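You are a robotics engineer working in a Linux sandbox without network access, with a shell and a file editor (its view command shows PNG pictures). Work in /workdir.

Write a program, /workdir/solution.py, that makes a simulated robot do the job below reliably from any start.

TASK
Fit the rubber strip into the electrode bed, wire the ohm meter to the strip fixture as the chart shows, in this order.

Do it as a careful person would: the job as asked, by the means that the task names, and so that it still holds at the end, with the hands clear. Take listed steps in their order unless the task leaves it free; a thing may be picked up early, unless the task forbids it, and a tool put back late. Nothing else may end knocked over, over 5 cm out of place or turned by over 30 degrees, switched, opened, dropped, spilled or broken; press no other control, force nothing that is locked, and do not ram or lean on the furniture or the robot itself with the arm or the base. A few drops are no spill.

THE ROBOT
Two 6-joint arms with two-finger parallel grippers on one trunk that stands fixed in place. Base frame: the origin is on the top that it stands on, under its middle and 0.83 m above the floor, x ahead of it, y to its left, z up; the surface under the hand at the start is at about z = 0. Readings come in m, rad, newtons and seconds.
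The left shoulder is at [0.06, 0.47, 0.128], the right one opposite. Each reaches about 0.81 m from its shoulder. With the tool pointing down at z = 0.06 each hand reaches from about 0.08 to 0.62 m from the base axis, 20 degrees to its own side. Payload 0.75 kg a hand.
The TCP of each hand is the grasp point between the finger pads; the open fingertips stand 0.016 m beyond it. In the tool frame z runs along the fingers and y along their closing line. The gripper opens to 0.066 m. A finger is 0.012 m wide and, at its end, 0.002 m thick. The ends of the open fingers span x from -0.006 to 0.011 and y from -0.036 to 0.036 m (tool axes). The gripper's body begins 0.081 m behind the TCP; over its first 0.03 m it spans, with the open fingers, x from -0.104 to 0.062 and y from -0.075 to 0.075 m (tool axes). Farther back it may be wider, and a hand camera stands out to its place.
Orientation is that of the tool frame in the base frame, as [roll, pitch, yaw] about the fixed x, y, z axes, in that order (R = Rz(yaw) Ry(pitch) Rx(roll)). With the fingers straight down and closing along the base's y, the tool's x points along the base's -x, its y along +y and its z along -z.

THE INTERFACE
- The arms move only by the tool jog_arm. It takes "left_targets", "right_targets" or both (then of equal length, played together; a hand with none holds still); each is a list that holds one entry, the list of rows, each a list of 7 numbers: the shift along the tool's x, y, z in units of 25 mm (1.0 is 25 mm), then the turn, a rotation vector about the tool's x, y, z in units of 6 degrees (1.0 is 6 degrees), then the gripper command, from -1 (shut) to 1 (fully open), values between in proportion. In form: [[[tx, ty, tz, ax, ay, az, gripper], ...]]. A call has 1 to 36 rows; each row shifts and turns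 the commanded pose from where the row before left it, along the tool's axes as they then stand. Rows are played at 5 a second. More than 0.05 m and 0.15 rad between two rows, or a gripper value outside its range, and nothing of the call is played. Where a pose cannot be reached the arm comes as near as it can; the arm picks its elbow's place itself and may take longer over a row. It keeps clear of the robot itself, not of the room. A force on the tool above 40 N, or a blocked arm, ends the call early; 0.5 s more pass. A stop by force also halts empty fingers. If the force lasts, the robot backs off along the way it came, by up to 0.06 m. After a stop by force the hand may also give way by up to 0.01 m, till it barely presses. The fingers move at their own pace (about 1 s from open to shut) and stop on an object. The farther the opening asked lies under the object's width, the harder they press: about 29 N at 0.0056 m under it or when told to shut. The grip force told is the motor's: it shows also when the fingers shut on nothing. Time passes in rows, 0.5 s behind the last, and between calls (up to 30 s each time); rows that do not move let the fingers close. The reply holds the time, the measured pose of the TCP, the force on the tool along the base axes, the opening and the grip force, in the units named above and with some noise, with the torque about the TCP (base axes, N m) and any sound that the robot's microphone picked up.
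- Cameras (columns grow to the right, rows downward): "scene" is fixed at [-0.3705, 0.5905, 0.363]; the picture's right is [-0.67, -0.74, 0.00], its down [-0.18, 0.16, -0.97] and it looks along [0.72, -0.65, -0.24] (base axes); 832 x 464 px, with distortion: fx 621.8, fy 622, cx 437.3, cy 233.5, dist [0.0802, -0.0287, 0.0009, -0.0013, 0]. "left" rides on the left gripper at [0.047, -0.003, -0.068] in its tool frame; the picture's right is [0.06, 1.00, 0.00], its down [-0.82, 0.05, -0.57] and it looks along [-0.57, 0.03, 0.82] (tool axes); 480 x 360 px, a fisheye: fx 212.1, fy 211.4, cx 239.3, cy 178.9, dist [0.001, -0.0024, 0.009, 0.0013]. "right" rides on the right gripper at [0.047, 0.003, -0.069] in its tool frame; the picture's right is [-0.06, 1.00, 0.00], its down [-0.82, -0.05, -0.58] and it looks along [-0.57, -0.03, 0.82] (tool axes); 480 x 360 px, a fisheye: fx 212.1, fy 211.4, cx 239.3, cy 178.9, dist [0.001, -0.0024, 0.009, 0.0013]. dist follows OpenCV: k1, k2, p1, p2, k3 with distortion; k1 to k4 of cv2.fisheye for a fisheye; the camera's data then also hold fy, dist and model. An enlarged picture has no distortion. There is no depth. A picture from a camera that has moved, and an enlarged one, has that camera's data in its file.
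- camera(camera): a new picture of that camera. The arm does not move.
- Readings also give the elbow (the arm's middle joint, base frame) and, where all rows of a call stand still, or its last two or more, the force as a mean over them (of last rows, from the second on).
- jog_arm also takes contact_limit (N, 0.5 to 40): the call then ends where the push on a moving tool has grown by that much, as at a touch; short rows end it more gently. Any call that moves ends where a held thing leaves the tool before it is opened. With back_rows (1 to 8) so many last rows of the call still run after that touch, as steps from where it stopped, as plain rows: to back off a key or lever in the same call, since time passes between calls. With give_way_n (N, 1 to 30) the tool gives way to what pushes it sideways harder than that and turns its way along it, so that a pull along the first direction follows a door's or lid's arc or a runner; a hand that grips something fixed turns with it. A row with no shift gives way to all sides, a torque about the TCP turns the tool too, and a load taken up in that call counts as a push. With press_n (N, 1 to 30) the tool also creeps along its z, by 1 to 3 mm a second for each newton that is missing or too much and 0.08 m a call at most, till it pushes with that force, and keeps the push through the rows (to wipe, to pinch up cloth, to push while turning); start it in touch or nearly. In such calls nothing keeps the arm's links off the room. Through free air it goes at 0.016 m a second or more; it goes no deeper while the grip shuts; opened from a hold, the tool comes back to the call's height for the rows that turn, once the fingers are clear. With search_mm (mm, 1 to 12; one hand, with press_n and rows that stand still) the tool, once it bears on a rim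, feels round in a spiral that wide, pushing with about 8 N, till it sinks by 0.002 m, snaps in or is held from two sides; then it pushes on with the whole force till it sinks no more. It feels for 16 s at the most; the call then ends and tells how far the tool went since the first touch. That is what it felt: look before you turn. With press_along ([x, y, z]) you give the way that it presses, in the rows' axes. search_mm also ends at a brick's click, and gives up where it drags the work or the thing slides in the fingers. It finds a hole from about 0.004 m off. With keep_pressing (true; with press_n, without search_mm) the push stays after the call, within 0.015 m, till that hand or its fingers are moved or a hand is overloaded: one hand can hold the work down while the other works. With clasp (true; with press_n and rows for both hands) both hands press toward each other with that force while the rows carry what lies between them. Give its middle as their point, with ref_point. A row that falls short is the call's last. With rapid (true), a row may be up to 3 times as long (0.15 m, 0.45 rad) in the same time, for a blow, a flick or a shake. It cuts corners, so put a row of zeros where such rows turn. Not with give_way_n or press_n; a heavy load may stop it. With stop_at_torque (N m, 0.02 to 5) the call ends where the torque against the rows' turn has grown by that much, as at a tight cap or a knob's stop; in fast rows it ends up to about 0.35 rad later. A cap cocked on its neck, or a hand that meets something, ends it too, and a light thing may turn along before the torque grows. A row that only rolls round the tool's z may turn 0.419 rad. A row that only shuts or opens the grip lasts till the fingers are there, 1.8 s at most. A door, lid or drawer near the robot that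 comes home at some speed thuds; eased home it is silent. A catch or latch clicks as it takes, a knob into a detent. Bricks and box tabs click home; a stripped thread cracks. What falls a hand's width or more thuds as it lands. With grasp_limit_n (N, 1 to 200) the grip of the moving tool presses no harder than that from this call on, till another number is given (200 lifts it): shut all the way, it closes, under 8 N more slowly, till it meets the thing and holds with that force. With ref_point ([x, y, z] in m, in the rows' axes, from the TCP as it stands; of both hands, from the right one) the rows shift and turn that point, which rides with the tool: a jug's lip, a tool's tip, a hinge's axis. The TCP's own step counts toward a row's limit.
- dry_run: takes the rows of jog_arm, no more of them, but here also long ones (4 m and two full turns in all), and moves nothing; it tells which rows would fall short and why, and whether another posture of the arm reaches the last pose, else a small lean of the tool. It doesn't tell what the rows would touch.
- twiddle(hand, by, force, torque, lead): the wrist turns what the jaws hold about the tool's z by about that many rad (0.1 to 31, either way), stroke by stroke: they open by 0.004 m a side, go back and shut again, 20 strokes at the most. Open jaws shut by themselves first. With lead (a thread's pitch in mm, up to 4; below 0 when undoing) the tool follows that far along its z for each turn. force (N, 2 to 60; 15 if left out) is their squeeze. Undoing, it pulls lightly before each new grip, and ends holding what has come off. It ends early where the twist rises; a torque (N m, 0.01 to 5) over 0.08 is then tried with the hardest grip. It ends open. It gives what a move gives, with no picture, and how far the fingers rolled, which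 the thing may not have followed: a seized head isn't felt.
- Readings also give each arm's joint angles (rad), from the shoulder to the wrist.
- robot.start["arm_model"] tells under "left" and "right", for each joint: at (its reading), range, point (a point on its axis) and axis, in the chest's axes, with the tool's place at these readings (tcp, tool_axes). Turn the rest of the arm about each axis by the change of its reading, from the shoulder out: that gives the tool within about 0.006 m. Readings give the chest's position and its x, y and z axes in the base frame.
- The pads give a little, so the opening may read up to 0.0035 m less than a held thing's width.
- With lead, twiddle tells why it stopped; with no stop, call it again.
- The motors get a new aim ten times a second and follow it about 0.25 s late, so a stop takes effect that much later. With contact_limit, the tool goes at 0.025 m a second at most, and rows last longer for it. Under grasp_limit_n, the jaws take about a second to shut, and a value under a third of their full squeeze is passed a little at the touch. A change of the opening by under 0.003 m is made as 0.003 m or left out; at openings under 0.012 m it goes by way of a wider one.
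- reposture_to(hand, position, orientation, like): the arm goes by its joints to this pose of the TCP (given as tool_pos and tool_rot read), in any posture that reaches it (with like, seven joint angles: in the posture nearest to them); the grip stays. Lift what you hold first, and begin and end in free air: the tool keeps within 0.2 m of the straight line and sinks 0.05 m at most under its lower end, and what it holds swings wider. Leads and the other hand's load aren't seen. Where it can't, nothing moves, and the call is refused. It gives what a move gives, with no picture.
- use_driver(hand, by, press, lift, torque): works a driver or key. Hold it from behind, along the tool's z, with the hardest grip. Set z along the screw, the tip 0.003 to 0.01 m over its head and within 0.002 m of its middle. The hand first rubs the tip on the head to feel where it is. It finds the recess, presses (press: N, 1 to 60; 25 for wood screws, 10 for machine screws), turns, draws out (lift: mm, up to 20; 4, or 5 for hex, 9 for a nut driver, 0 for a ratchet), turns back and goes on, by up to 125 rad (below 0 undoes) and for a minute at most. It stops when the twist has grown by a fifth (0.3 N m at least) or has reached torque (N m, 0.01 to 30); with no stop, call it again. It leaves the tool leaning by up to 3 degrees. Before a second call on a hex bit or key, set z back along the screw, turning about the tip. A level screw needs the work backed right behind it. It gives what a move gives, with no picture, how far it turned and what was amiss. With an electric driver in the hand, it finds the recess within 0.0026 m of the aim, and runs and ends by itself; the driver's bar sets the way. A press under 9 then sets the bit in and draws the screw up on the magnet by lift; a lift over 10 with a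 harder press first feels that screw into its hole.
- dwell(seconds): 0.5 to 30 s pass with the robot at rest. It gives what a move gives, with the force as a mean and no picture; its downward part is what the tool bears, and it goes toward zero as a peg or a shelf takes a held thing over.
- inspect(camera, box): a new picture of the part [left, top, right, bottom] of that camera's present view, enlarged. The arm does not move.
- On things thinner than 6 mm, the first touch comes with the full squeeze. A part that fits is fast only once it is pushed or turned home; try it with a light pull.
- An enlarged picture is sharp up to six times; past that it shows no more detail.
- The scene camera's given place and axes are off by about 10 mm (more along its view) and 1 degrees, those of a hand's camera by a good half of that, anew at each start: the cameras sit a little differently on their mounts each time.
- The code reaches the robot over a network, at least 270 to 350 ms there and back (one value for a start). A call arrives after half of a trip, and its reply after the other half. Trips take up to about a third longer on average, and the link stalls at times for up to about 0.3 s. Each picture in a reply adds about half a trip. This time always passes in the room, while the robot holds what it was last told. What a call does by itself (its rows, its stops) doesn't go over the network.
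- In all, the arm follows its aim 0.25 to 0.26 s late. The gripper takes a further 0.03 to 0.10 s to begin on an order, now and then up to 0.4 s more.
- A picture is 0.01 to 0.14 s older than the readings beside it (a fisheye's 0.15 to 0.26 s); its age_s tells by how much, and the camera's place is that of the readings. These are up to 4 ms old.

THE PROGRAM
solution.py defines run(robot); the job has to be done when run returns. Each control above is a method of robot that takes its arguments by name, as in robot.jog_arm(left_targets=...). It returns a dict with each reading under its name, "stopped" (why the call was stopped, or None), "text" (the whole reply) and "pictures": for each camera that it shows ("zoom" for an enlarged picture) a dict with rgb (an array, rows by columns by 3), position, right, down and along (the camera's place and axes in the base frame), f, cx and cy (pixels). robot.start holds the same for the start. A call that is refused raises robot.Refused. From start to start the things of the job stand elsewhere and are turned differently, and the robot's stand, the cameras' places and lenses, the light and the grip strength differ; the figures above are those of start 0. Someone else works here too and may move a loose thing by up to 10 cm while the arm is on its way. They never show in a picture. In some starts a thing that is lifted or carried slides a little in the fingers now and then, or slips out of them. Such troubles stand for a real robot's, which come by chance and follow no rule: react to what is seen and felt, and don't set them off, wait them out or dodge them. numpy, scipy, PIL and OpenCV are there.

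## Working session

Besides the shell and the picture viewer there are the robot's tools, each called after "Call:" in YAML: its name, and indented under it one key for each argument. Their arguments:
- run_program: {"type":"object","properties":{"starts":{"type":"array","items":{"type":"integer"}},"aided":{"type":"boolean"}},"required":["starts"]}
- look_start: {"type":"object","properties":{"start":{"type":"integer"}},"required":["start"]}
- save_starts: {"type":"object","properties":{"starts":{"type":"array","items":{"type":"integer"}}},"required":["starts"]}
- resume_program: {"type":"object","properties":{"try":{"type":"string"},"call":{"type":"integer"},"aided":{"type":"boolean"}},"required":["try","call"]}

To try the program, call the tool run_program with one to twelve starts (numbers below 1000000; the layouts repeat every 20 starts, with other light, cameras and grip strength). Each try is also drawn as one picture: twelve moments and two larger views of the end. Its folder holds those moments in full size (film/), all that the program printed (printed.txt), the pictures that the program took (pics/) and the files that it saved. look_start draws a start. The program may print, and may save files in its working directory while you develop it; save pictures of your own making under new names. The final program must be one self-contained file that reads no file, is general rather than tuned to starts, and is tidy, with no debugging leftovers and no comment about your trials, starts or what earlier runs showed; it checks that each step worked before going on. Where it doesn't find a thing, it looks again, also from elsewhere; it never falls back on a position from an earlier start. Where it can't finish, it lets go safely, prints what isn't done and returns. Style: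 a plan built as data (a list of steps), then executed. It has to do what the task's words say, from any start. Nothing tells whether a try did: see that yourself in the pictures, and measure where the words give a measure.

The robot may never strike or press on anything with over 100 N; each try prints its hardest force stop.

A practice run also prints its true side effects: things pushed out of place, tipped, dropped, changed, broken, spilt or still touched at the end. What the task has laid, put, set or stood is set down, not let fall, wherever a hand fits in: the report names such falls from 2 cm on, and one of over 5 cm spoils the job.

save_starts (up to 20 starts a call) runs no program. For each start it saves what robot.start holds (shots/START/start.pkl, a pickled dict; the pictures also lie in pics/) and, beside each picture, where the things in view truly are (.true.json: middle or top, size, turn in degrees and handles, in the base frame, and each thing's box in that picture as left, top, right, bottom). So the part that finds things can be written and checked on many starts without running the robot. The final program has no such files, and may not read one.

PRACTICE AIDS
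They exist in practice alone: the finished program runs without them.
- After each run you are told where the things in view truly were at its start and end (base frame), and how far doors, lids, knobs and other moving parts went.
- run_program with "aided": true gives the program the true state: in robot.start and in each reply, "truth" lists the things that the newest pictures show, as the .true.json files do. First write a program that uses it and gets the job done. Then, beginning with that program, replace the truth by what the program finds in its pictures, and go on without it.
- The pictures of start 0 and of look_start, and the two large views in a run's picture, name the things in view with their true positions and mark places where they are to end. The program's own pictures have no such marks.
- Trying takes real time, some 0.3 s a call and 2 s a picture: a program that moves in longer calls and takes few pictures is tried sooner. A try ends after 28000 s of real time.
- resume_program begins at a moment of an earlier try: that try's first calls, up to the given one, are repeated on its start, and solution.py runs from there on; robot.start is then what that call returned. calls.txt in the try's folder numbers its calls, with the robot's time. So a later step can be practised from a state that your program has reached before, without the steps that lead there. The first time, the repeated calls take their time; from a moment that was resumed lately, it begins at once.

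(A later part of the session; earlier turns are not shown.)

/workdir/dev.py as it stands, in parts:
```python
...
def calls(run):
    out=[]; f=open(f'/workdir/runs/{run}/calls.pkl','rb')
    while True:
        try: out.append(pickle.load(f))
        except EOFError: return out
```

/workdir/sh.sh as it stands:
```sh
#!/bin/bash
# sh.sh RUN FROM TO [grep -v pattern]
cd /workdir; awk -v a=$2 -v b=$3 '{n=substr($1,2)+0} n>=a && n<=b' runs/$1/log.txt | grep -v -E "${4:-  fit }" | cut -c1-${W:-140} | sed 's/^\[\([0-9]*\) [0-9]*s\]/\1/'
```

Call:
run_program:
  starts: [500,501,502,503,504,505,506,508]
  aided: true

```text
start 500: the program ran to its end; ended at 867 s after 581 calls; force stops 0; side effects: none; picture: runs/033_start500/film.png
truly, at the start (base frame, m): rubber strip middle [0.389, -0.297, 0.019], turned -96.0 degrees; electrode bed top [0.387, -0.06, 0.067], turned -90.0 degrees; blue lead middle [0.146, 0.066, 0.011]; blue plug middle [0.165, 0.304, 0.014], turned -5.0 degrees; blue plug middle [0.127, -0.172, 0.014], turned -5.0 degrees; red lead middle [0.178, 0.064, 0.011]; red plug middle [0.197, 0.302, 0.014], turned -5.0 degrees; red plug middle [0.159, -0.175, 0.014], turned -5.0 degrees; green lead middle [0.21, 0.061, 0.011]; green plug middle [0.228, 0.299, 0.014], turned -5.0 degrees; green plug middle [0.191, -0.177, 0.014], turned -5.0 degrees; black lead middle [0.242, 0.059, 0.011]; black plug middle [0.26, 0.297, 0.014], turned -5.0 degrees; black plug middle [0.223, -0.18, 0.014], turned -5.0 degrees; yellow lead middle [0.273, 0.056, 0.011]; yellow plug middle [0.292, 0.294, 0.014], turned -5.0 degrees
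truly, at the end (base frame, m): rubber strip middle [0.387, -0.059, 0.07], turned -90.0 degrees; electrode bed top [0.388, -0.06, 0.067], turned -90.0 degrees; blue lead middle [0.146, 0.066, 0.011]; blue plug middle [0.165, 0.304, 0.014], turned -5.0 degrees; blue plug middle [0.127, -0.172, 0.014], turned -5.0 degrees; red lead middle [0.173, 0.064, 0.011]; red plug middle [0.197, 0.302, 0.014], turned -5.0 degrees; red plug middle [0.159, -0.174, 0.014], turned -3.0 degrees; green lead middle [0.189, 0.062, 0.011]; green plug middle [0.229, 0.296, 0.014], turned -10.0 degrees; green plug middle [0.191, -0.174, 0.014], turned 4.0 degrees; black lead middle [0.226, 0.039, 0.014]; black plug middle [0.342, 0.095, 0.032], turned -90.0 degrees; black plug middle [0.315, -0.104, 0.007], turned 72.0 degrees; yellow lead middle [0.227, 0.064, 0.019]; yellow plug middle [0.341, 0.191, 0.032], turned -90.0 degrees
Setback: the held thing left the tool
Setback: the held thing left the tool
Setback: the held thing left the tool
Setback: the black plug for the fixture can't be found
Setback: the black plug for the fixture can't be found
Setback: the black plug for the fixture can't be found
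Setback: the black plug for the fixture can't be found
Setback: the black plug for the fixture can't be found
Setback: the black plug for the fixture can't be found
Setback: the black plug for the fixture can't be found
Setback: the black plug for the fixture can't be found
Setback: the black plug for the fixture can't be found
Could not wire lead 2 of 5. The red plug for the meter isn't home. The red plug for the fixture isn't home. The green plug for the meter isn't home. The green plug for the fixture isn't home. The blue plug for the meter isn't home. The blue plug for the fixture isn't home. The black plug for the fixture isn't home.

start 501: the program ran to its end; ended at 912 s after 727 calls; force stops 0; side effects: none; picture: runs/033_start501/film.png
truly, at the start (base frame, m): rubber strip middle [0.321, -0.347, 0.019], turned -102.0 degrees; electrode bed top [0.337, -0.11, 0.067], turned -90.0 degrees; blue lead middle [0.114, 0.076, 0.011]; blue plug middle [0.133, 0.315, 0.014], turned -5.0 degrees; blue plug middle [0.095, -0.162, 0.014], turned -5.0 degrees; red lead middle [0.146, 0.074, 0.011]; red plug middle [0.165, 0.312, 0.014], turned -5.0 degrees; red plug middle [0.127, -0.164, 0.014], turned -5.0 degrees; green lead middle [0.178, 0.071, 0.011]; green plug middle [0.197, 0.31, 0.014], turned -5.0 degrees; green plug middle [0.159, -0.167, 0.014], turned -5.0 degrees; black lead middle [0.21, 0.069, 0.011]; black plug middle [0.229, 0.307, 0.014], turned -5.0 degrees; black plug middle [0.191, -0.17, 0.014], turned -5.0 degrees; yellow lead middle [0.242, 0.066, 0.011]; yellow plug middle [0.261, 0.304, 0.014], turned -5.0 degrees
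truly, at the end (base frame, m): rubber strip middle [0.362, -0.273, 0.009], turned -74.0 degrees; electrode bed top [0.337, -0.11, 0.067], turned -90.0 degrees; blue lead middle [0.114, 0.076, 0.011]; blue plug middle [0.133, 0.315, 0.014], turned -5.0 degrees; blue plug middle [0.095, -0.162, 0.014], turned -5.0 degrees; red lead middle [0.146, 0.074, 0.011]; red plug middle [0.165, 0.312, 0.014], turned -5.0 degrees; red plug middle [0.127, -0.164, 0.014], turned -5.0 degrees; green lead middle [0.178, 0.071, 0.011]; green plug middle [0.197, 0.31, 0.014], turned -5.0 degrees; green plug middle [0.159, -0.167, 0.014], turned -5.0 degrees; black lead middle [0.21, 0.069, 0.011]; black plug middle [0.229, 0.307, 0.014], turned -5.0 degrees; black plug middle [0.191, -0.17, 0.014], turned -5.0 degrees; yellow lead middle [0.242, 0.066, 0.011]; yellow plug middle [0.261, 0.304, 0.014], turned -5.0 degrees
Setback: the held thing left the tool
Setback: the strip can't be found
Setback: the strip can't be found
Setback: the strip can't be found
Setback: the strip can't be found
Setback: the strip can't be found
Setback: the strip can't be found
Setback: the strip can't be found
Setback: the strip can't be found
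Setback: the strip can't be found
Could not fit the strip into the electrode bed. The strip isn't home. The red plug for the meter isn't home. The red plug for the fixture isn't home. The yellow plug for the meter isn't home. The yellow plug for the fixture isn't home. The green plug for the meter isn't home. The green plug for the fixture isn't home. The blue plug for the meter isn't home. The blue plug for the fixture isn't home. The black plug for the meter isn't home. The black plug for the fixture isn't home.

start 502: the program ran to its end; ended at 806 s after 622 calls; force stops 0; side effects: none; picture: runs/033_start502/film.png
truly, at the start (base frame, m): rubber strip middle [0.401, -0.288, 0.019], turned -85.0 degrees; electrode bed top [0.387, -0.11, 0.067], turned -90.0 degrees; blue lead middle [0.145, 0.021, 0.011]; blue plug middle [0.11, 0.257, 0.014], turned 8.0 degrees; blue plug middle [0.18, -0.215, 0.014], turned 8.0 degrees; red lead middle [0.177, 0.026, 0.011]; red plug middle [0.141, 0.262, 0.014], turned 8.0 degrees; red plug middle [0.212, -0.211, 0.014], turned 8.0 degrees; green lead middle [0.208, 0.03, 0.011]; green plug middle [0.173, 0.267, 0.014], turned 8.0 degrees; green plug middle [0.243, -0.206, 0.014], turned 8.0 degrees; black lead middle [0.24, 0.035, 0.011]; black plug middle [0.205, 0.271, 0.014], turned 8.0 degrees; black plug middle [0.275, -0.201, 0.014], turned 8.0 degrees; yellow lead middle [0.271, 0.04, 0.011]; yellow plug middle [0.236, 0.276, 0.014], turned 8.0 degrees
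truly, at the end (base frame, m): rubber strip middle [0.423, -0.161, 0.063], turned -88.0 degrees; electrode bed top [0.387, -0.11, 0.067], turned -90.0 degrees; blue lead middle [0.145, 0.021, 0.011]; blue plug middle [0.11, 0.257, 0.014], turned 8.0 degrees; blue plug middle [0.18, -0.215, 0.014], turned 8.0 degrees; red lead middle [0.177, 0.026, 0.011]; red plug middle [0.141, 0.262, 0.014], turned 8.0 degrees; red plug middle [0.212, -0.211, 0.014], turned 8.0 degrees; green lead middle [0.208, 0.03, 0.011]; green plug middle [0.173, 0.267, 0.014], turned 8.0 degrees; green plug middle [0.243, -0.206, 0.014], turned 8.0 degrees; black lead middle [0.24, 0.035, 0.011]; black plug middle [0.205, 0.271, 0.014], turned 8.0 degrees; black plug middle [0.275, -0.201, 0.014], turned 8.0 degrees; yellow lead middle [0.271, 0.04, 0.011]; yellow plug middle [0.236, 0.276, 0.014], turned 8.0 degrees
Setback: the held thing left the tool
Setback: there is no room to take the strip
Setback: there is no room to take the strip
Setback: there is no room to take the strip
Setback: there is no room to take the strip
Setback: there is no room to take the strip
Setback: there is no room to take the strip
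Setback: there is no room to take the strip
Setback: there is no room to take the strip
Setback: there is no room to take the strip
Could not fit the strip into the electrode bed. The strip isn't home. The red plug for the meter isn't home. The red plug for the fixture isn't home. The yellow plug for the meter isn't home. The yellow plug for the fixture isn't home. The green plug for the meter isn't home. The green plug for the fixture isn't home. The blue plug for the meter isn't home. The blue plug for the fixture isn't home. The black plug for the meter isn't home. The black plug for the fixture isn't home.

start 503: the program ran to its end; ended at 876 s after 680 calls; force stops 0; side effects: none; picture: runs/033_start503/film.png
truly, at the start (base frame, m): rubber strip middle [0.354, -0.198, 0.019], turned -76.0 degrees; electrode bed top [0.338, -0.012, 0.067], turned -90.0 degrees; blue lead middle [0.12, -0.01, 0.011]; blue plug middle [0.135, 0.229, 0.014], turned -4.0 degrees; blue plug middle [0.105, -0.248, 0.014], turned -4.0 degrees; red lead middle [0.152, -0.012, 0.011]; red plug middle [0.167, 0.227, 0.014], turned -4.0 degrees; red plug middle [0.137, -0.25, 0.014], turned -4.0 degrees; green lead middle [0.184, -0.014, 0.011]; green plug middle [0.199, 0.225, 0.014], turned -4.0 degrees; green plug middle [0.169, -0.253, 0.014], turned -4.0 degrees; black lead middle [0.216, -0.016, 0.011]; black plug middle [0.231, 0.223, 0.014], turned -4.0 degrees; black plug middle [0.201, -0.255, 0.014], turned -4.0 degrees; yellow lead middle [0.248, -0.018, 0.011]; yellow plug middle [0.263, 0.22, 0.014], turned -4.0 degrees
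truly, at the end (base frame, m): rubber strip middle [0.375, -0.016, 0.063], turned -90.0 degrees; electrode bed top [0.338, -0.012, 0.067], turned -90.0 degrees; blue lead middle [0.12, -0.01, 0.011]; blue plug middle [0.135, 0.229, 0.014], turned -4.0 degrees; blue plug middle [0.105, -0.248, 0.014], turned -4.0 degrees; red lead middle [0.152, -0.012, 0.011]; red plug middle [0.167, 0.227, 0.014], turned -4.0 degrees; red plug middle [0.137, -0.25, 0.014], turned -4.0 degrees; green lead middle [0.184, -0.014, 0.011]; green plug middle [0.199, 0.225, 0.014], turned -4.0 degrees; green plug middle [0.169, -0.253, 0.014], turned -4.0 degrees; black lead middle [0.216, -0.016, 0.011]; black plug middle [0.231, 0.223, 0.014], turned -4.0 degrees; black plug middle [0.201, -0.255, 0.014], turned -4.0 degrees; yellow lead middle [0.248, -0.018, 0.011]; yellow plug middle [0.263, 0.22, 0.014], turned -4.0 degrees
Setback: the held thing left the tool
Setback: there is no room to take the strip
Setback: there is no room to take the strip
Setback: there is no room to take the strip
Setback: there is no room to take the strip
Setback: there is no room to take the strip
Setback: there is no room to take the strip
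Setback: there is no room to take the strip
Setback: there is no room to take the strip
Setback: there is no room to take the strip
Could not fit the strip into the electrode bed. The strip isn't home. The red plug for the meter isn't home. The red plug for the fixture isn't home. The yellow plug for the meter isn't home. The yellow plug for the fixture isn't home. The green plug for the meter isn't home. The green plug for the fixture isn't home. The blue plug for the meter isn't home. The blue plug for the fixture isn't home. The black plug for the meter isn't home. The black plug for the fixture isn't home.

start 504: the program ran to its end; ended at 1137 s after 779 calls; force stops 0; side effects: none; picture: runs/033_start504/film.png
truly, at the start (base frame, m): rubber strip middle [0.41, -0.258, 0.019], turned -86.0 degrees; electrode bed top [0.387, -0.06, 0.067], turned -90.0 degrees; blue lead middle [0.164, -0.033, 0.011]; blue plug middle [0.148, 0.206, 0.014], turned 4.0 degrees; blue plug middle [0.179, -0.271, 0.014], turned 4.0 degrees; red lead middle [0.196, -0.031, 0.011]; red plug middle [0.18, 0.208, 0.014], turned 4.0 degrees; red plug middle [0.211, -0.269, 0.014], turned 4.0 degrees; green lead middle [0.228, -0.028, 0.011]; green plug middle [0.212, 0.21, 0.014], turned 4.0 degrees; green plug middle [0.243, -0.267, 0.014], turned 4.0 degrees; black lead middle [0.26, -0.026, 0.011]; black plug middle [0.244, 0.212, 0.014], turned 4.0 degrees; black plug middle [0.275, -0.265, 0.014], turned 4.0 degrees; yellow lead middle [0.292, -0.024, 0.011]; yellow plug middle [0.276, 0.214, 0.014], turned 4.0 degrees
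truly, at the end (base frame, m): rubber strip middle [0.383, -0.056, 0.075], turned -85.0 degrees; electrode bed top [0.387, -0.06, 0.067], turned -90.0 degrees; blue lead middle [0.164, -0.033, 0.011]; blue plug middle [0.148, 0.206, 0.014], turned 4.0 degrees; blue plug middle [0.179, -0.271, 0.014], turned 4.0 degrees; red lead middle [0.196, -0.031, 0.011]; red plug middle [0.18, 0.208, 0.014], turned 4.0 degrees; red plug middle [0.211, -0.269, 0.014], turned 4.0 degrees; green lead middle [0.228, -0.028, 0.011]; green plug middle [0.212, 0.21, 0.014], turned 4.0 degrees; green plug middle [0.243, -0.267, 0.014], turned 4.0 degrees; black lead middle [0.26, -0.026, 0.011]; black plug middle [0.244, 0.212, 0.014], turned 4.0 degrees; black plug middle [0.275, -0.265, 0.014], turned 4.0 degrees; yellow lead middle [0.292, -0.024, 0.011]; yellow plug middle [0.276, 0.214, 0.014], turned 4.0 degrees
Setback: the held thing left the tool
Setback: the strip isn't where it was
Setback: the strip isn't where it was
Setback: the strip isn't where it was
Setback: the strip isn't where it was
Setback: the strip isn't where it was
Setback: the strip isn't where it was
Setback: the strip isn't where it was
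Setback: the strip isn't where it was
Setback: the strip isn't where it was
Could not fit the strip into the electrode bed. The strip isn't home. The red plug for the meter isn't home. The red plug for the fixture isn't home. The yellow plug for the meter isn't home. The yellow plug for the fixture isn't home. The green plug for the meter isn't home. The green plug for the fixture isn't home. The blue plug for the meter isn't home. The blue plug for the fixture isn't home. The black plug for the meter isn't home. The black plug for the fixture isn't home.

start 505: the program ran to its end; ended at 361 s after 211 calls; force stops 0; side effects: none; picture: runs/033_start505/film.png
truly, at the start (base frame, m): rubber strip middle [0.396, -0.38, 0.019], turned -99.0 degrees; electrode bed top [0.387, -0.16, 0.067], turned -90.0 degrees; blue lead middle [0.159, 0.027, 0.011]; blue plug middle [0.172, 0.266, 0.014], turned -3.0 degrees; blue plug middle [0.146, -0.211, 0.014], turned -3.0 degrees; red lead middle [0.191, 0.025, 0.011]; red plug middle [0.204, 0.264, 0.014], turned -3.0 degrees; red plug middle [0.177, -0.213, 0.014], turned -3.0 degrees; green lead middle [0.223, 0.024, 0.011]; green plug middle [0.236, 0.262, 0.014], turned -3.0 degrees; green plug middle [0.209, -0.215, 0.014], turned -3.0 degrees; black lead middle [0.255, 0.022, 0.011]; black plug middle [0.268, 0.26, 0.014], turned -3.0 degrees; black plug middle [0.241, -0.217, 0.014], turned -3.0 degrees; yellow lead middle [0.287, 0.02, 0.011]; yellow plug middle [0.3, 0.259, 0.014], turned -3.0 degrees
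truly, at the end (base frame, m): rubber strip middle [0.388, -0.16, 0.07], turned -90.0 degrees; electrode bed top [0.387, -0.16, 0.067], turned -90.0 degrees; blue lead middle [0.156, 0.027, 0.011]; blue plug middle [0.173, 0.265, 0.014], turned -3.0 degrees; blue plug middle [0.146, -0.211, 0.014], turned -3.0 degrees; red lead middle [0.168, 0.026, 0.011]; red plug middle [0.205, 0.26, 0.014], turned -13.0 degrees; red plug middle [0.179, -0.211, 0.014], turned 6.0 degrees; green lead middle [0.181, 0.019, 0.011]; green plug middle [0.232, 0.247, 0.014], turned -24.0 degrees; green plug middle [0.211, -0.212, 0.014], turned 14.0 degrees; black lead middle [0.218, -0.098, 0.021]; black plug middle [0.341, -0.004, 0.032], turned -90.0 degrees; black plug middle [0.341, -0.192, 0.032], turned 90.0 degrees; yellow lead middle [0.294, -0.021, 0.018]; yellow plug middle [0.341, 0.092, 0.032], turned -90.0 degrees
Setback: the strip hasn't gone into the bed
Setback: the meter isn't where it was
Setback: the black plug for the fixture isn't where it was
The strip is in its bed and all five leads are plugged in.

start 506: the program ran to its end; ended at 478 s after 288 calls; force stops 0; side effects: none; picture: runs/033_start506/film.png
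truly, at the start (base frame, m): rubber strip middle [0.39, -0.401, 0.019], turned -113.0 degrees; electrode bed top [0.387, -0.16, 0.067], turned -90.0 degrees; blue lead middle [0.145, 0.016, 0.011]; blue plug middle [0.153, 0.255, 0.014], turned -2.0 degrees; blue plug middle [0.137, -0.222, 0.014], turned -2.0 degrees; red lead middle [0.177, 0.015, 0.011]; red plug middle [0.185, 0.254, 0.014], turned -2.0 degrees; red plug middle [0.169, -0.224, 0.014], turned -2.0 degrees; green lead middle [0.209, 0.014, 0.011]; green plug middle [0.217, 0.253, 0.014], turned -2.0 degrees; green plug middle [0.201, -0.225, 0.014], turned -2.0 degrees; black lead middle [0.241, 0.013, 0.011]; black plug middle [0.249, 0.252, 0.014], turned -2.0 degrees; black plug middle [0.233, -0.226, 0.014], turned -2.0 degrees; yellow lead middle [0.273, 0.012, 0.011]; yellow plug middle [0.281, 0.251, 0.014], turned -2.0 degrees
truly, at the end (base frame, m): rubber strip middle [0.386, -0.159, 0.07], turned -90.0 degrees; electrode bed top [0.387, -0.16, 0.067], turned -90.0 degrees; blue lead middle [0.144, 0.016, 0.011]; blue plug middle [0.153, 0.255, 0.014], turned -2.0 degrees; blue plug middle [0.137, -0.223, 0.014], turned -2.0 degrees; red lead middle [0.175, 0.015, 0.011]; red plug middle [0.185, 0.254, 0.014], turned -2.0 degrees; red plug middle [0.169, -0.223, 0.014], turned -2.0 degrees; green lead middle [0.191, 0.014, 0.011]; green plug middle [0.218, 0.25, 0.014], turned -10.0 degrees; green plug middle [0.202, -0.223, 0.014], turned 7.0 degrees; black lead middle [0.222, -0.087, 0.02]; black plug middle [0.341, -0.004, 0.032], turned -90.0 degrees; black plug middle [0.341, -0.192, 0.032], turned 90.0 degrees; yellow lead middle [0.227, -0.022, 0.021]; yellow plug middle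 [0.341, 0.092, 0.032], turned -90.0 degrees
Setback: the strip isn't where it was
Setback: the fixture isn't where it was
Setback: the held thing left the tool
Setback: the held thing left the tool
The strip is in its bed and all five leads are plugged in.

start 508: the program ran to its end; ended at 389 s after 221 calls; force stops 0; side effects: none; picture: runs/033_start508/film.png
truly, at the start (base frame, m): rubber strip middle [0.384, -0.254, 0.019], turned -103.0 degrees; electrode bed top [0.387, -0.06, 0.067], turned -90.0 degrees; blue lead middle [0.142, 0.06, 0.011]; blue plug middle [0.157, 0.299, 0.014], turned -4.0 degrees; blue plug middle [0.127, -0.178, 0.014], turned -4.0 degrees; red lead middle [0.174, 0.058, 0.011]; red plug middle [0.189, 0.297, 0.014], turned -4.0 degrees; red plug middle [0.159, -0.18, 0.014], turned -4.0 degrees; green lead middle [0.206, 0.056, 0.011]; green plug middle [0.221, 0.295, 0.014], turned -4.0 degrees; green plug middle [0.191, -0.182, 0.014], turned -4.0 degrees; black lead middle [0.238, 0.054, 0.011]; black plug middle [0.253, 0.293, 0.014], turned -4.0 degrees; black plug middle [0.223, -0.184, 0.014], turned -4.0 degrees; yellow lead middle [0.27, 0.052, 0.011]; yellow plug middle [0.285, 0.291, 0.014], turned -4.0 degrees
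truly, at the end (base frame, m): rubber strip middle [0.386, -0.059, 0.07], turned -90.0 degrees; electrode bed top [0.387, -0.06, 0.067], turned -90.0 degrees; blue lead middle [0.144, 0.06, 0.011]; blue plug middle [0.16, 0.298, 0.014], turned -4.0 degrees; blue plug middle [0.128, -0.179, 0.014], turned -4.0 degrees; red lead middle [0.173, 0.058, 0.011]; red plug middle [0.192, 0.296, 0.014], turned -4.0 degrees; red plug middle [0.16, -0.181, 0.014], turned -4.0 degrees; green lead middle [0.188, 0.054, 0.011]; green plug middle [0.224, 0.288, 0.014], turned -15.0 degrees; green plug middle [0.192, -0.183, 0.014], turned 0.0 degrees; black lead middle [0.22, 0.003, 0.02]; black plug middle [0.343, 0.095, 0.032], turned -89.0 degrees; black plug middle [0.341, -0.092, 0.032], turned 90.0 degrees; yellow lead middle [0.223, 0.076, 0.021]; yellow plug middle [0.342, 0.191, 0.032], turned -89.0 degrees
Setback: the strip hasn't gone into the bed
Setback: the held thing left the tool
Setback: the held thing left the tool
The strip is in its bed and all five leads are plugged in.
```

```bash
cd /workdir; W=130 ./sh.sh 033_start501 25 75 | head -20; python3 - <<'E'
from dev import calls
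for r,a,b in(('033_start501',36,75),('033_start500',150,215),('033_start504',40,70)):
    c=calls(r); print(r,' '.join(f"{k}{'c' if n=='camera' else 'i'}{kw['camera'][0]}" for k,(n,kw,rep) in enumerate(c) if a<=k<=b and n in('camera','inspect')))
E
grep -E "FAULT|search" runs/033_start500/log.txt | head -8; grep -E "FAULT|search|grasp" runs/033_start504/log.txt | head -6
```

```text
29 > grasp strip
34   run_up right [0.04 0.18 0.99] F [ 1.1 -0.2  1.3]
38 FAULT drop strip [ 356.29 -272.03   90.34]
40 PRINT Setback: the held thing left the tool
42 > search strip
033_start501 37ir 44cl 45cr 46il 47il 48il 49il 50il 51il 52il 53il 54ir 55ir 56ir 57ir 59cl 60cr 61il 62il 63il 64il 65il 66il 67il 68il 69il 70ir 71ir 72ir 73ir 75cl
033_start500 160il 161ir 163il 164ir 169il 170ir 172il 173ir 176il 177ir 184il 187il 197il 198ir 200cl 201cr 202il 203il 204ir 205ir 207cl 208cr 209il 210il 211il 212ir 213ir 214ir
033_start504 40ir 47cl 48cr 49il 50il 51ir 52ir 53ir 54ir 55ir 56ir 57ir 58ir 59ir 61cl 62cr 63il 64il 65il 66il 67il 68il 69il 70il
[36 62s] FAULT drop strip [ 385.87 -301.75   44.7 ]
[40 71s] > search strip
[111 187s] FAULT drop yellow plug for the meter [296.45 273.84  67.42]
[131 226s] > search yellow plug for the meter
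[177 317s] FAULT drop black plug for the fixture [322.04 -96.22  28.65]
[198 357s] > search black plug for the fixture
[240 412s] > search black plug for the fixture
[285 468s] > search black plug for the fixture
[27 41s] > grasp strip
[41 73s] FAULT drop strip [370.99 -57.75  88.54]
[45 81s] > search strip
[125 168s] > grasp strip
[129 196s] > search strip
[205 282s] > grasp strip
```

```bash
cd /workdir && ls && wc -l p*.py main.py
```

```text
__pycache__
ba0.py
bak
build.sh
cal.py
cal2.py
cal3.py
chart
ck
ck_at.py
dbg.py
dev.py
ed.py
edge.py
exp.py
exp_stroke.py
faults.py
fing.py
fitsat.py
kin.py
lab.py
last.sh
lock
main.py
mont.py
p1_geom.py
p2_vision.py
p3_shapes.py
p4_things.py
p5_chart.py
p6_arm.py
p7_job.py
pc.py
pics
plot.py
quiet
rec_tail.txt
relog.py
replay.py
runs
sh.sh
shots
solution.py
start0
t_bias.py
t_bias0.py
t_bias2.py
t_c.py
t_cal.py
t_chart0.py
t_chart1.py
t_chart2.py
t_dist.py
t_drive.py
t_end.py
t_find.py
t_front.py
t_hand.py
t_k.py
t_k2.py
t_k3.py
t_k4.py
t_k5.py
t_moved.py
t_plug.py
t_push.py
t_reach.py
t_reach2.py
t_reach3.py
t_replay.py
t_rev.py
t_rev2.py
t_rev3.py
t_slack.py
t_stiff.py
t_strip.py
t_strip2.py
t_strip3.py
t_unused.py
t_wide.py
v
which.txt
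whole.py
x_chart.py
x_ck.py
x_rev.py
x_room.py
x_snap.py
x_strip.py
x_wide.py
    95 p1_geom.py
   166 p2_vision.py
   111 p3_shapes.py
   108 p4_things.py
    69 p5_chart.py
   331 p6_arm.py
   778 p7_job.py
     9 pc.py
     9 plot.py
  1658 main.py
  3334 total
```

```bash
cd /workdir && cat p1_geom.py p2_vision.py
```

```text
"""Fit the rubber strip into the electrode bed, then wire the ohm meter to the fixture as the chart shows.

The arms' readings are several degrees off, so each arm first calibrates itself on the two boxes. From
then on every thing is placed by fitting its edges to pictures of the hand cameras.
"""
from copy import copy
from itertools import combinations, cycle, permutations, product

import cv2
import numpy as np
from scipy.optimize import linear_sum_assignment
from scipy.spatial.transform import Rotation

MM = 0.001
DEG = np.pi / 180
X, Y, Z = np.eye(3)


class Trouble(Exception):
    """A step did not work out."""


# ---------------------------------------------------------------- poses (4 x 4)

def turn(vector):
    return cv2.Rodrigues(np.asarray(vector, float))[0]


def turn_vector(matrix):
    return Rotation.from_matrix(matrix).as_rotvec()


def pose(place=(0, 0, 0), axes=np.eye(3)):
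    T = np.eye(4)
    T[:3, :3], T[:3, 3] = axes, place
    return T


def squared(axes):
    u, _, v = np.linalg.svd(axes)
    return u @ v


def inv(T):
    return pose(-T[:3, :3].T @ T[:3, 3], T[:3, :3].T)


def apply(T, points):
    return np.asarray(points, float) @ T[:3, :3].T + T[:3, 3]


def step_pose(v):
    """The pose of a small step [shift, turn]."""
    return pose(v[:3], turn(v[3:]))


def step_between(A, B):
    D = inv(A) @ B
    return np.r_[D[:3, 3], turn_vector(D[:3, :3])]


def level(place, yaw=0.0):
    return pose(place, turn(Z * yaw))


def yaw_of(T):
    return np.arctan2(T[1, 0], T[0, 0])


def wrap(angle):
    return (angle + np.pi) % (2 * np.pi) - np.pi


def shifted(T, by):
    return pose(T[:3, 3] + by, T[:3, :3])


def raised(T, height):
    return shifted(T, Z * max(0.0, height - T[2, 3]))


def hand_pose(place, yaw=0.0, tilt=0.0, roll=0.0):
    """Fingers down and camera looking along yaw; tilt swings the fingers forward."""
    return pose(place, turn(Z * yaw) @ turn(X * roll) @ turn(-Y * tilt) @ np.diag([-1.0, 1.0, -1.0]))


def unit(v):
    return v / np.maximum(np.linalg.norm(v, axis=-1, keepdims=True), 1e-12)


def spread(shift_mm, turn_deg):
    """Covariance of a pose from its standard deviations."""
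    return np.diag(np.r_[np.ones(3) * shift_mm * MM, np.ones(3) * turn_deg * DEG] ** 2)


# ---------------------------------------------------------------- pictures and edge fitting

class Picture:
    """A hand camera's picture; `eye` is the camera's calibrated pose, `veil` hides the fingers."""

    def __init__(self, data):
        self.data = data
        self.rgb = data["rgb"].astype(np.float32)
        self.height, self.width = self.rgb.shape[:2]
        axes = np.array([data["right"], data["down"], data["along"]]).T
        self.read_eye = pose(data["position"], squared(axes))
        self.eye = self.read_eye
        self.joints = None
        self.veil = []

    def project(self, points):
        """Pixels of points given in the camera's frame."""
        d = self.data
        x, y, z = points[..., 0], points[..., 1], points[..., 2]
        if d.get("model") == "fisheye":
            r = np.hypot(x, y) + 1e-12
            t = np.arctan2(r, z)
            scale = t * np.polyval(np.r_[d["dist"][::-1], 1], t * t) / r
        else:
            scale = 1 / np.maximum(z, 1e-4)
        return np.stack([d["cx"] + d["f"] * x * scale, d["cy"] + d.get("fy", d["f"]) * y * scale], -1)

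    def shows(self, points, margin=0.01):
        """Which points (camera frame) lie in the picture and clear of the fingers."""
        uv, rays = self.project(points), unit(points)
        inside = (uv > 2).all(-1) & (uv < [self.width - 3, self.height - 3]).all(-1) & (rays[..., 2] > 0.45)
        for planes in self.veil:
            inside &= (rays @ planes.T).max(-1) > margin
        return inside

    def hiding(self, bodies):
        """The picture less what lies behind some convex bodies, each given by its corners."""
        rest = copy(self)
        for body in bodies:
            points = apply(inv(self.eye), body)
            hull = points[cv2.convexHull(np.float32(points[:, :2] / points[:, 2:]), returnPoints=False)[:, 0]]
            normals = unit(np.cross(hull, np.roll(hull, 1, 0)))
            rest.veil = [*rest.veil, -normals * np.sign(normals @ hull.mean(0))[:, None]]
        return rest

    def flatten(self, plane, size, grain):
        """The picture laid onto the xy plane of a pose, centred on it, and where that is in view."""
        u, v = np.meshgrid(*[(np.arange(int(s / grain)) - int(s / grain) // 2) * grain for s in size])
        points = apply(inv(self.eye) @ plane, np.dstack([u, v, 0 * u]))
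        return sample(self.rgb, self.project(points)), self.shows(points)


def sample(image, uv):
    uv = np.asarray(uv, np.float32)
    return cv2.remap(image, uv[..., 0], uv[..., 1], cv2.INTER_LINEAR, borderMode=cv2.BORDER_REPLICATE)


def blur(image, sigma):
    return cv2.GaussianBlur(image, (0, 0), sigma)


# An edge sample is a row [point, tangent, side, sign]: with sign 1 the picture's tone rises toward
# side, with -1 it falls, with 0 it may do either.

def line(a, b, side, sign, count, trim=0.1):
    a, b = np.asarray(a, float), np.asarray(b, float)
    points = a + np.linspace(trim, 1 - trim, count)[:, None] * (b - a)
    return np.c_[points, np.tile(np.r_[unit(b - a), side, sign], (count, 1))]


def ring(centre, radius, sign, count):
    """A circle round the x axis."""
    a = np.arange(count) * 2 * np.pi / count
    out = np.c_[0 * a, np.cos(a), np.sin(a)]
    return np.c_[centre + radius * out, np.cross(X, out), out, np.full(count, sign)]


def edge_pixels(picture, T, edges):
    """Where the samples fall in the picture, and their normals there."""
    points = apply(T, edges[:, :3])
    uv = picture.project(points)
    along = unit(picture.project(points + 1e-4 * edges[:, 3:6] @ T[:3, :3].T) - uv)
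    side = picture.project(points + 1e-4 * edges[:, 6:9] @ T[:3, :3].T) - uv
    normal = along[:, ::-1] * [-1, 1]
    return uv, normal * np.sign((normal * side).sum(1))[:, None]


def edges_in_view(picture, shape, T):
    edges = shape(inv(T)[:3, 3])
    return edges[picture.shows(apply(T, edges[:, :3]))]


def seek_edges(tone, uv, normal, sign, reach, least):
    """For each sample, the strongest step of tone along its normal: its offset, and whether there is one."""
    offsets = np.arange(-reach - 1.5, reach + 1.51, 0.5)
    across = uv[:, None] + normal[:, None] * offsets[:, None]
    along = (normal[:, ::-1] * [-1, 1])[:, None]
    profile = np.mean([sample(tone, across + k * along) for k in (-2, -1, 0, 1, 2)], 0)
    slope = profile[:, 2:] - profile[:, :-2]
    slope = np.where(sign[:, None] == 0, np.abs(slope), slope * sign[:, None])
    k = slope[:, 1:-1].argmax(1) + 1
    before, peak, after = (slope[np.arange(len(k)), k + j] for j in (-1, 0, 1))
    found = (peak > least) & (peak >= before) & (peak >= after)
    fine = 0.25 * (before - after) / np.minimum(before - 2 * peak + after, -1e-6)
    return offsets[k + 1] + np.clip(fine, -0.5, 0.5), found


def search_pose(picture, tone, shape, T, cov, cap=6.0):
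    """The pose near T at which the shape's edges lie best on the picture's, from coarse to fine."""
    edges = edges_in_view(picture, shape, T)
    if len(edges) < 8:
        return T
    edges = edges[::1 + len(edges) // 200]
    uv, normal = edge_pixels(picture, T, edges)
    random = np.random.default_rng(0)
    root = np.linalg.cholesky(cov)
    seeds, width = np.zeros((1, 6)), None
    for count, scale in ((5000, 1.0), (2500, 0.3), (1200, 0.1)):
        draws = seeds[random.integers(len(seeds), size=count)] + scale * random.normal(size=(count, 6))
        draws[:len(seeds)] = seeds
        steps = draws @ root.T
        points = edges[:, :3] @ Rotation.from_rotvec(steps[:, 3:]).as_matrix().transpose(0, 2, 1)
        moved = picture.project(apply(T, points + steps[:, None, :3]))
        width = width or np.median(np.abs(((moved - uv) * normal).sum(-1)))
        sigma = np.clip(0.3 * width * scale, 1.0, 8.0)
        soft = blur(tone, sigma)
        slope = (sample(soft, moved + normal * sigma / 2) - sample(soft, moved - normal * sigma / 2))
        slope = np.where(edges[:, 9] == 0, np.abs(slope), slope * edges[:, 9])
        score = np.tanh(slope / cap).mean(1) - 0.004 * (draws ** 2).sum(1)
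        seeds = draws[np.argsort(-score)[:12]]
    return T @ step_pose(root @ seeds[0])


class Fit:
    """A shape's pose in the camera's frame, its covariance, and the share of its edges that were met."""

    def __init__(self, T, cov, share, count):
        self.T, self.cov, self.share, self.count = T, cov, share, count


def fit_shape(picture, tone, shape, expected, cov, start=None, least=2.0, reaches=(6, 4, 3, 2, 2)):
    """Fit a shape, expected at a pose with that covariance, to the steps of tone in a picture."""
    T = search_pose(picture, tone, shape, expected if start is None else start, cov)
    tone, prior = blur(tone, 0.8), np.linalg.inv(cov)
    for reach in reaches:
        edges = edges_in_view(picture, shape, T)
        if len(edges) < 8:
            return Fit(T, cov, 0.0, 0)
        uv, normal = edge_pixels(picture, T, edges)
        offset, found = seek_edges(tone, uv, normal, edges[:, 9], reach, least)
        target = uv + normal * offset[:, None]
        for _ in range(4):
            points = apply(T, edges[:, :3])
            uv = picture.project(points)
            miss = ((uv - target) * normal).sum(1)
            pull = np.stack([((picture.project(points + 1e-6 * a) - uv) * normal).sum(1) / 1e-6
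                             for a in T[:3, :3].T], 1)
            rows = np.c_[pull, np.cross(edges[:, :3], pull)]
            weight = found / (1 + (miss / (0.35 * reach)) ** 2) / 1.2 ** 2
            information = rows.T @ (rows * weight[:, None]) + prior
            gradient = rows.T @ (weight * miss) + prior @ step_between(expected, T)
            T = T @ step_pose(-np.linalg.solve(information, gradient))
    met = found & (np.abs(miss) < 1.3)
    return Fit(T, np.linalg.inv(information), met.mean(), int(met.sum()))
```

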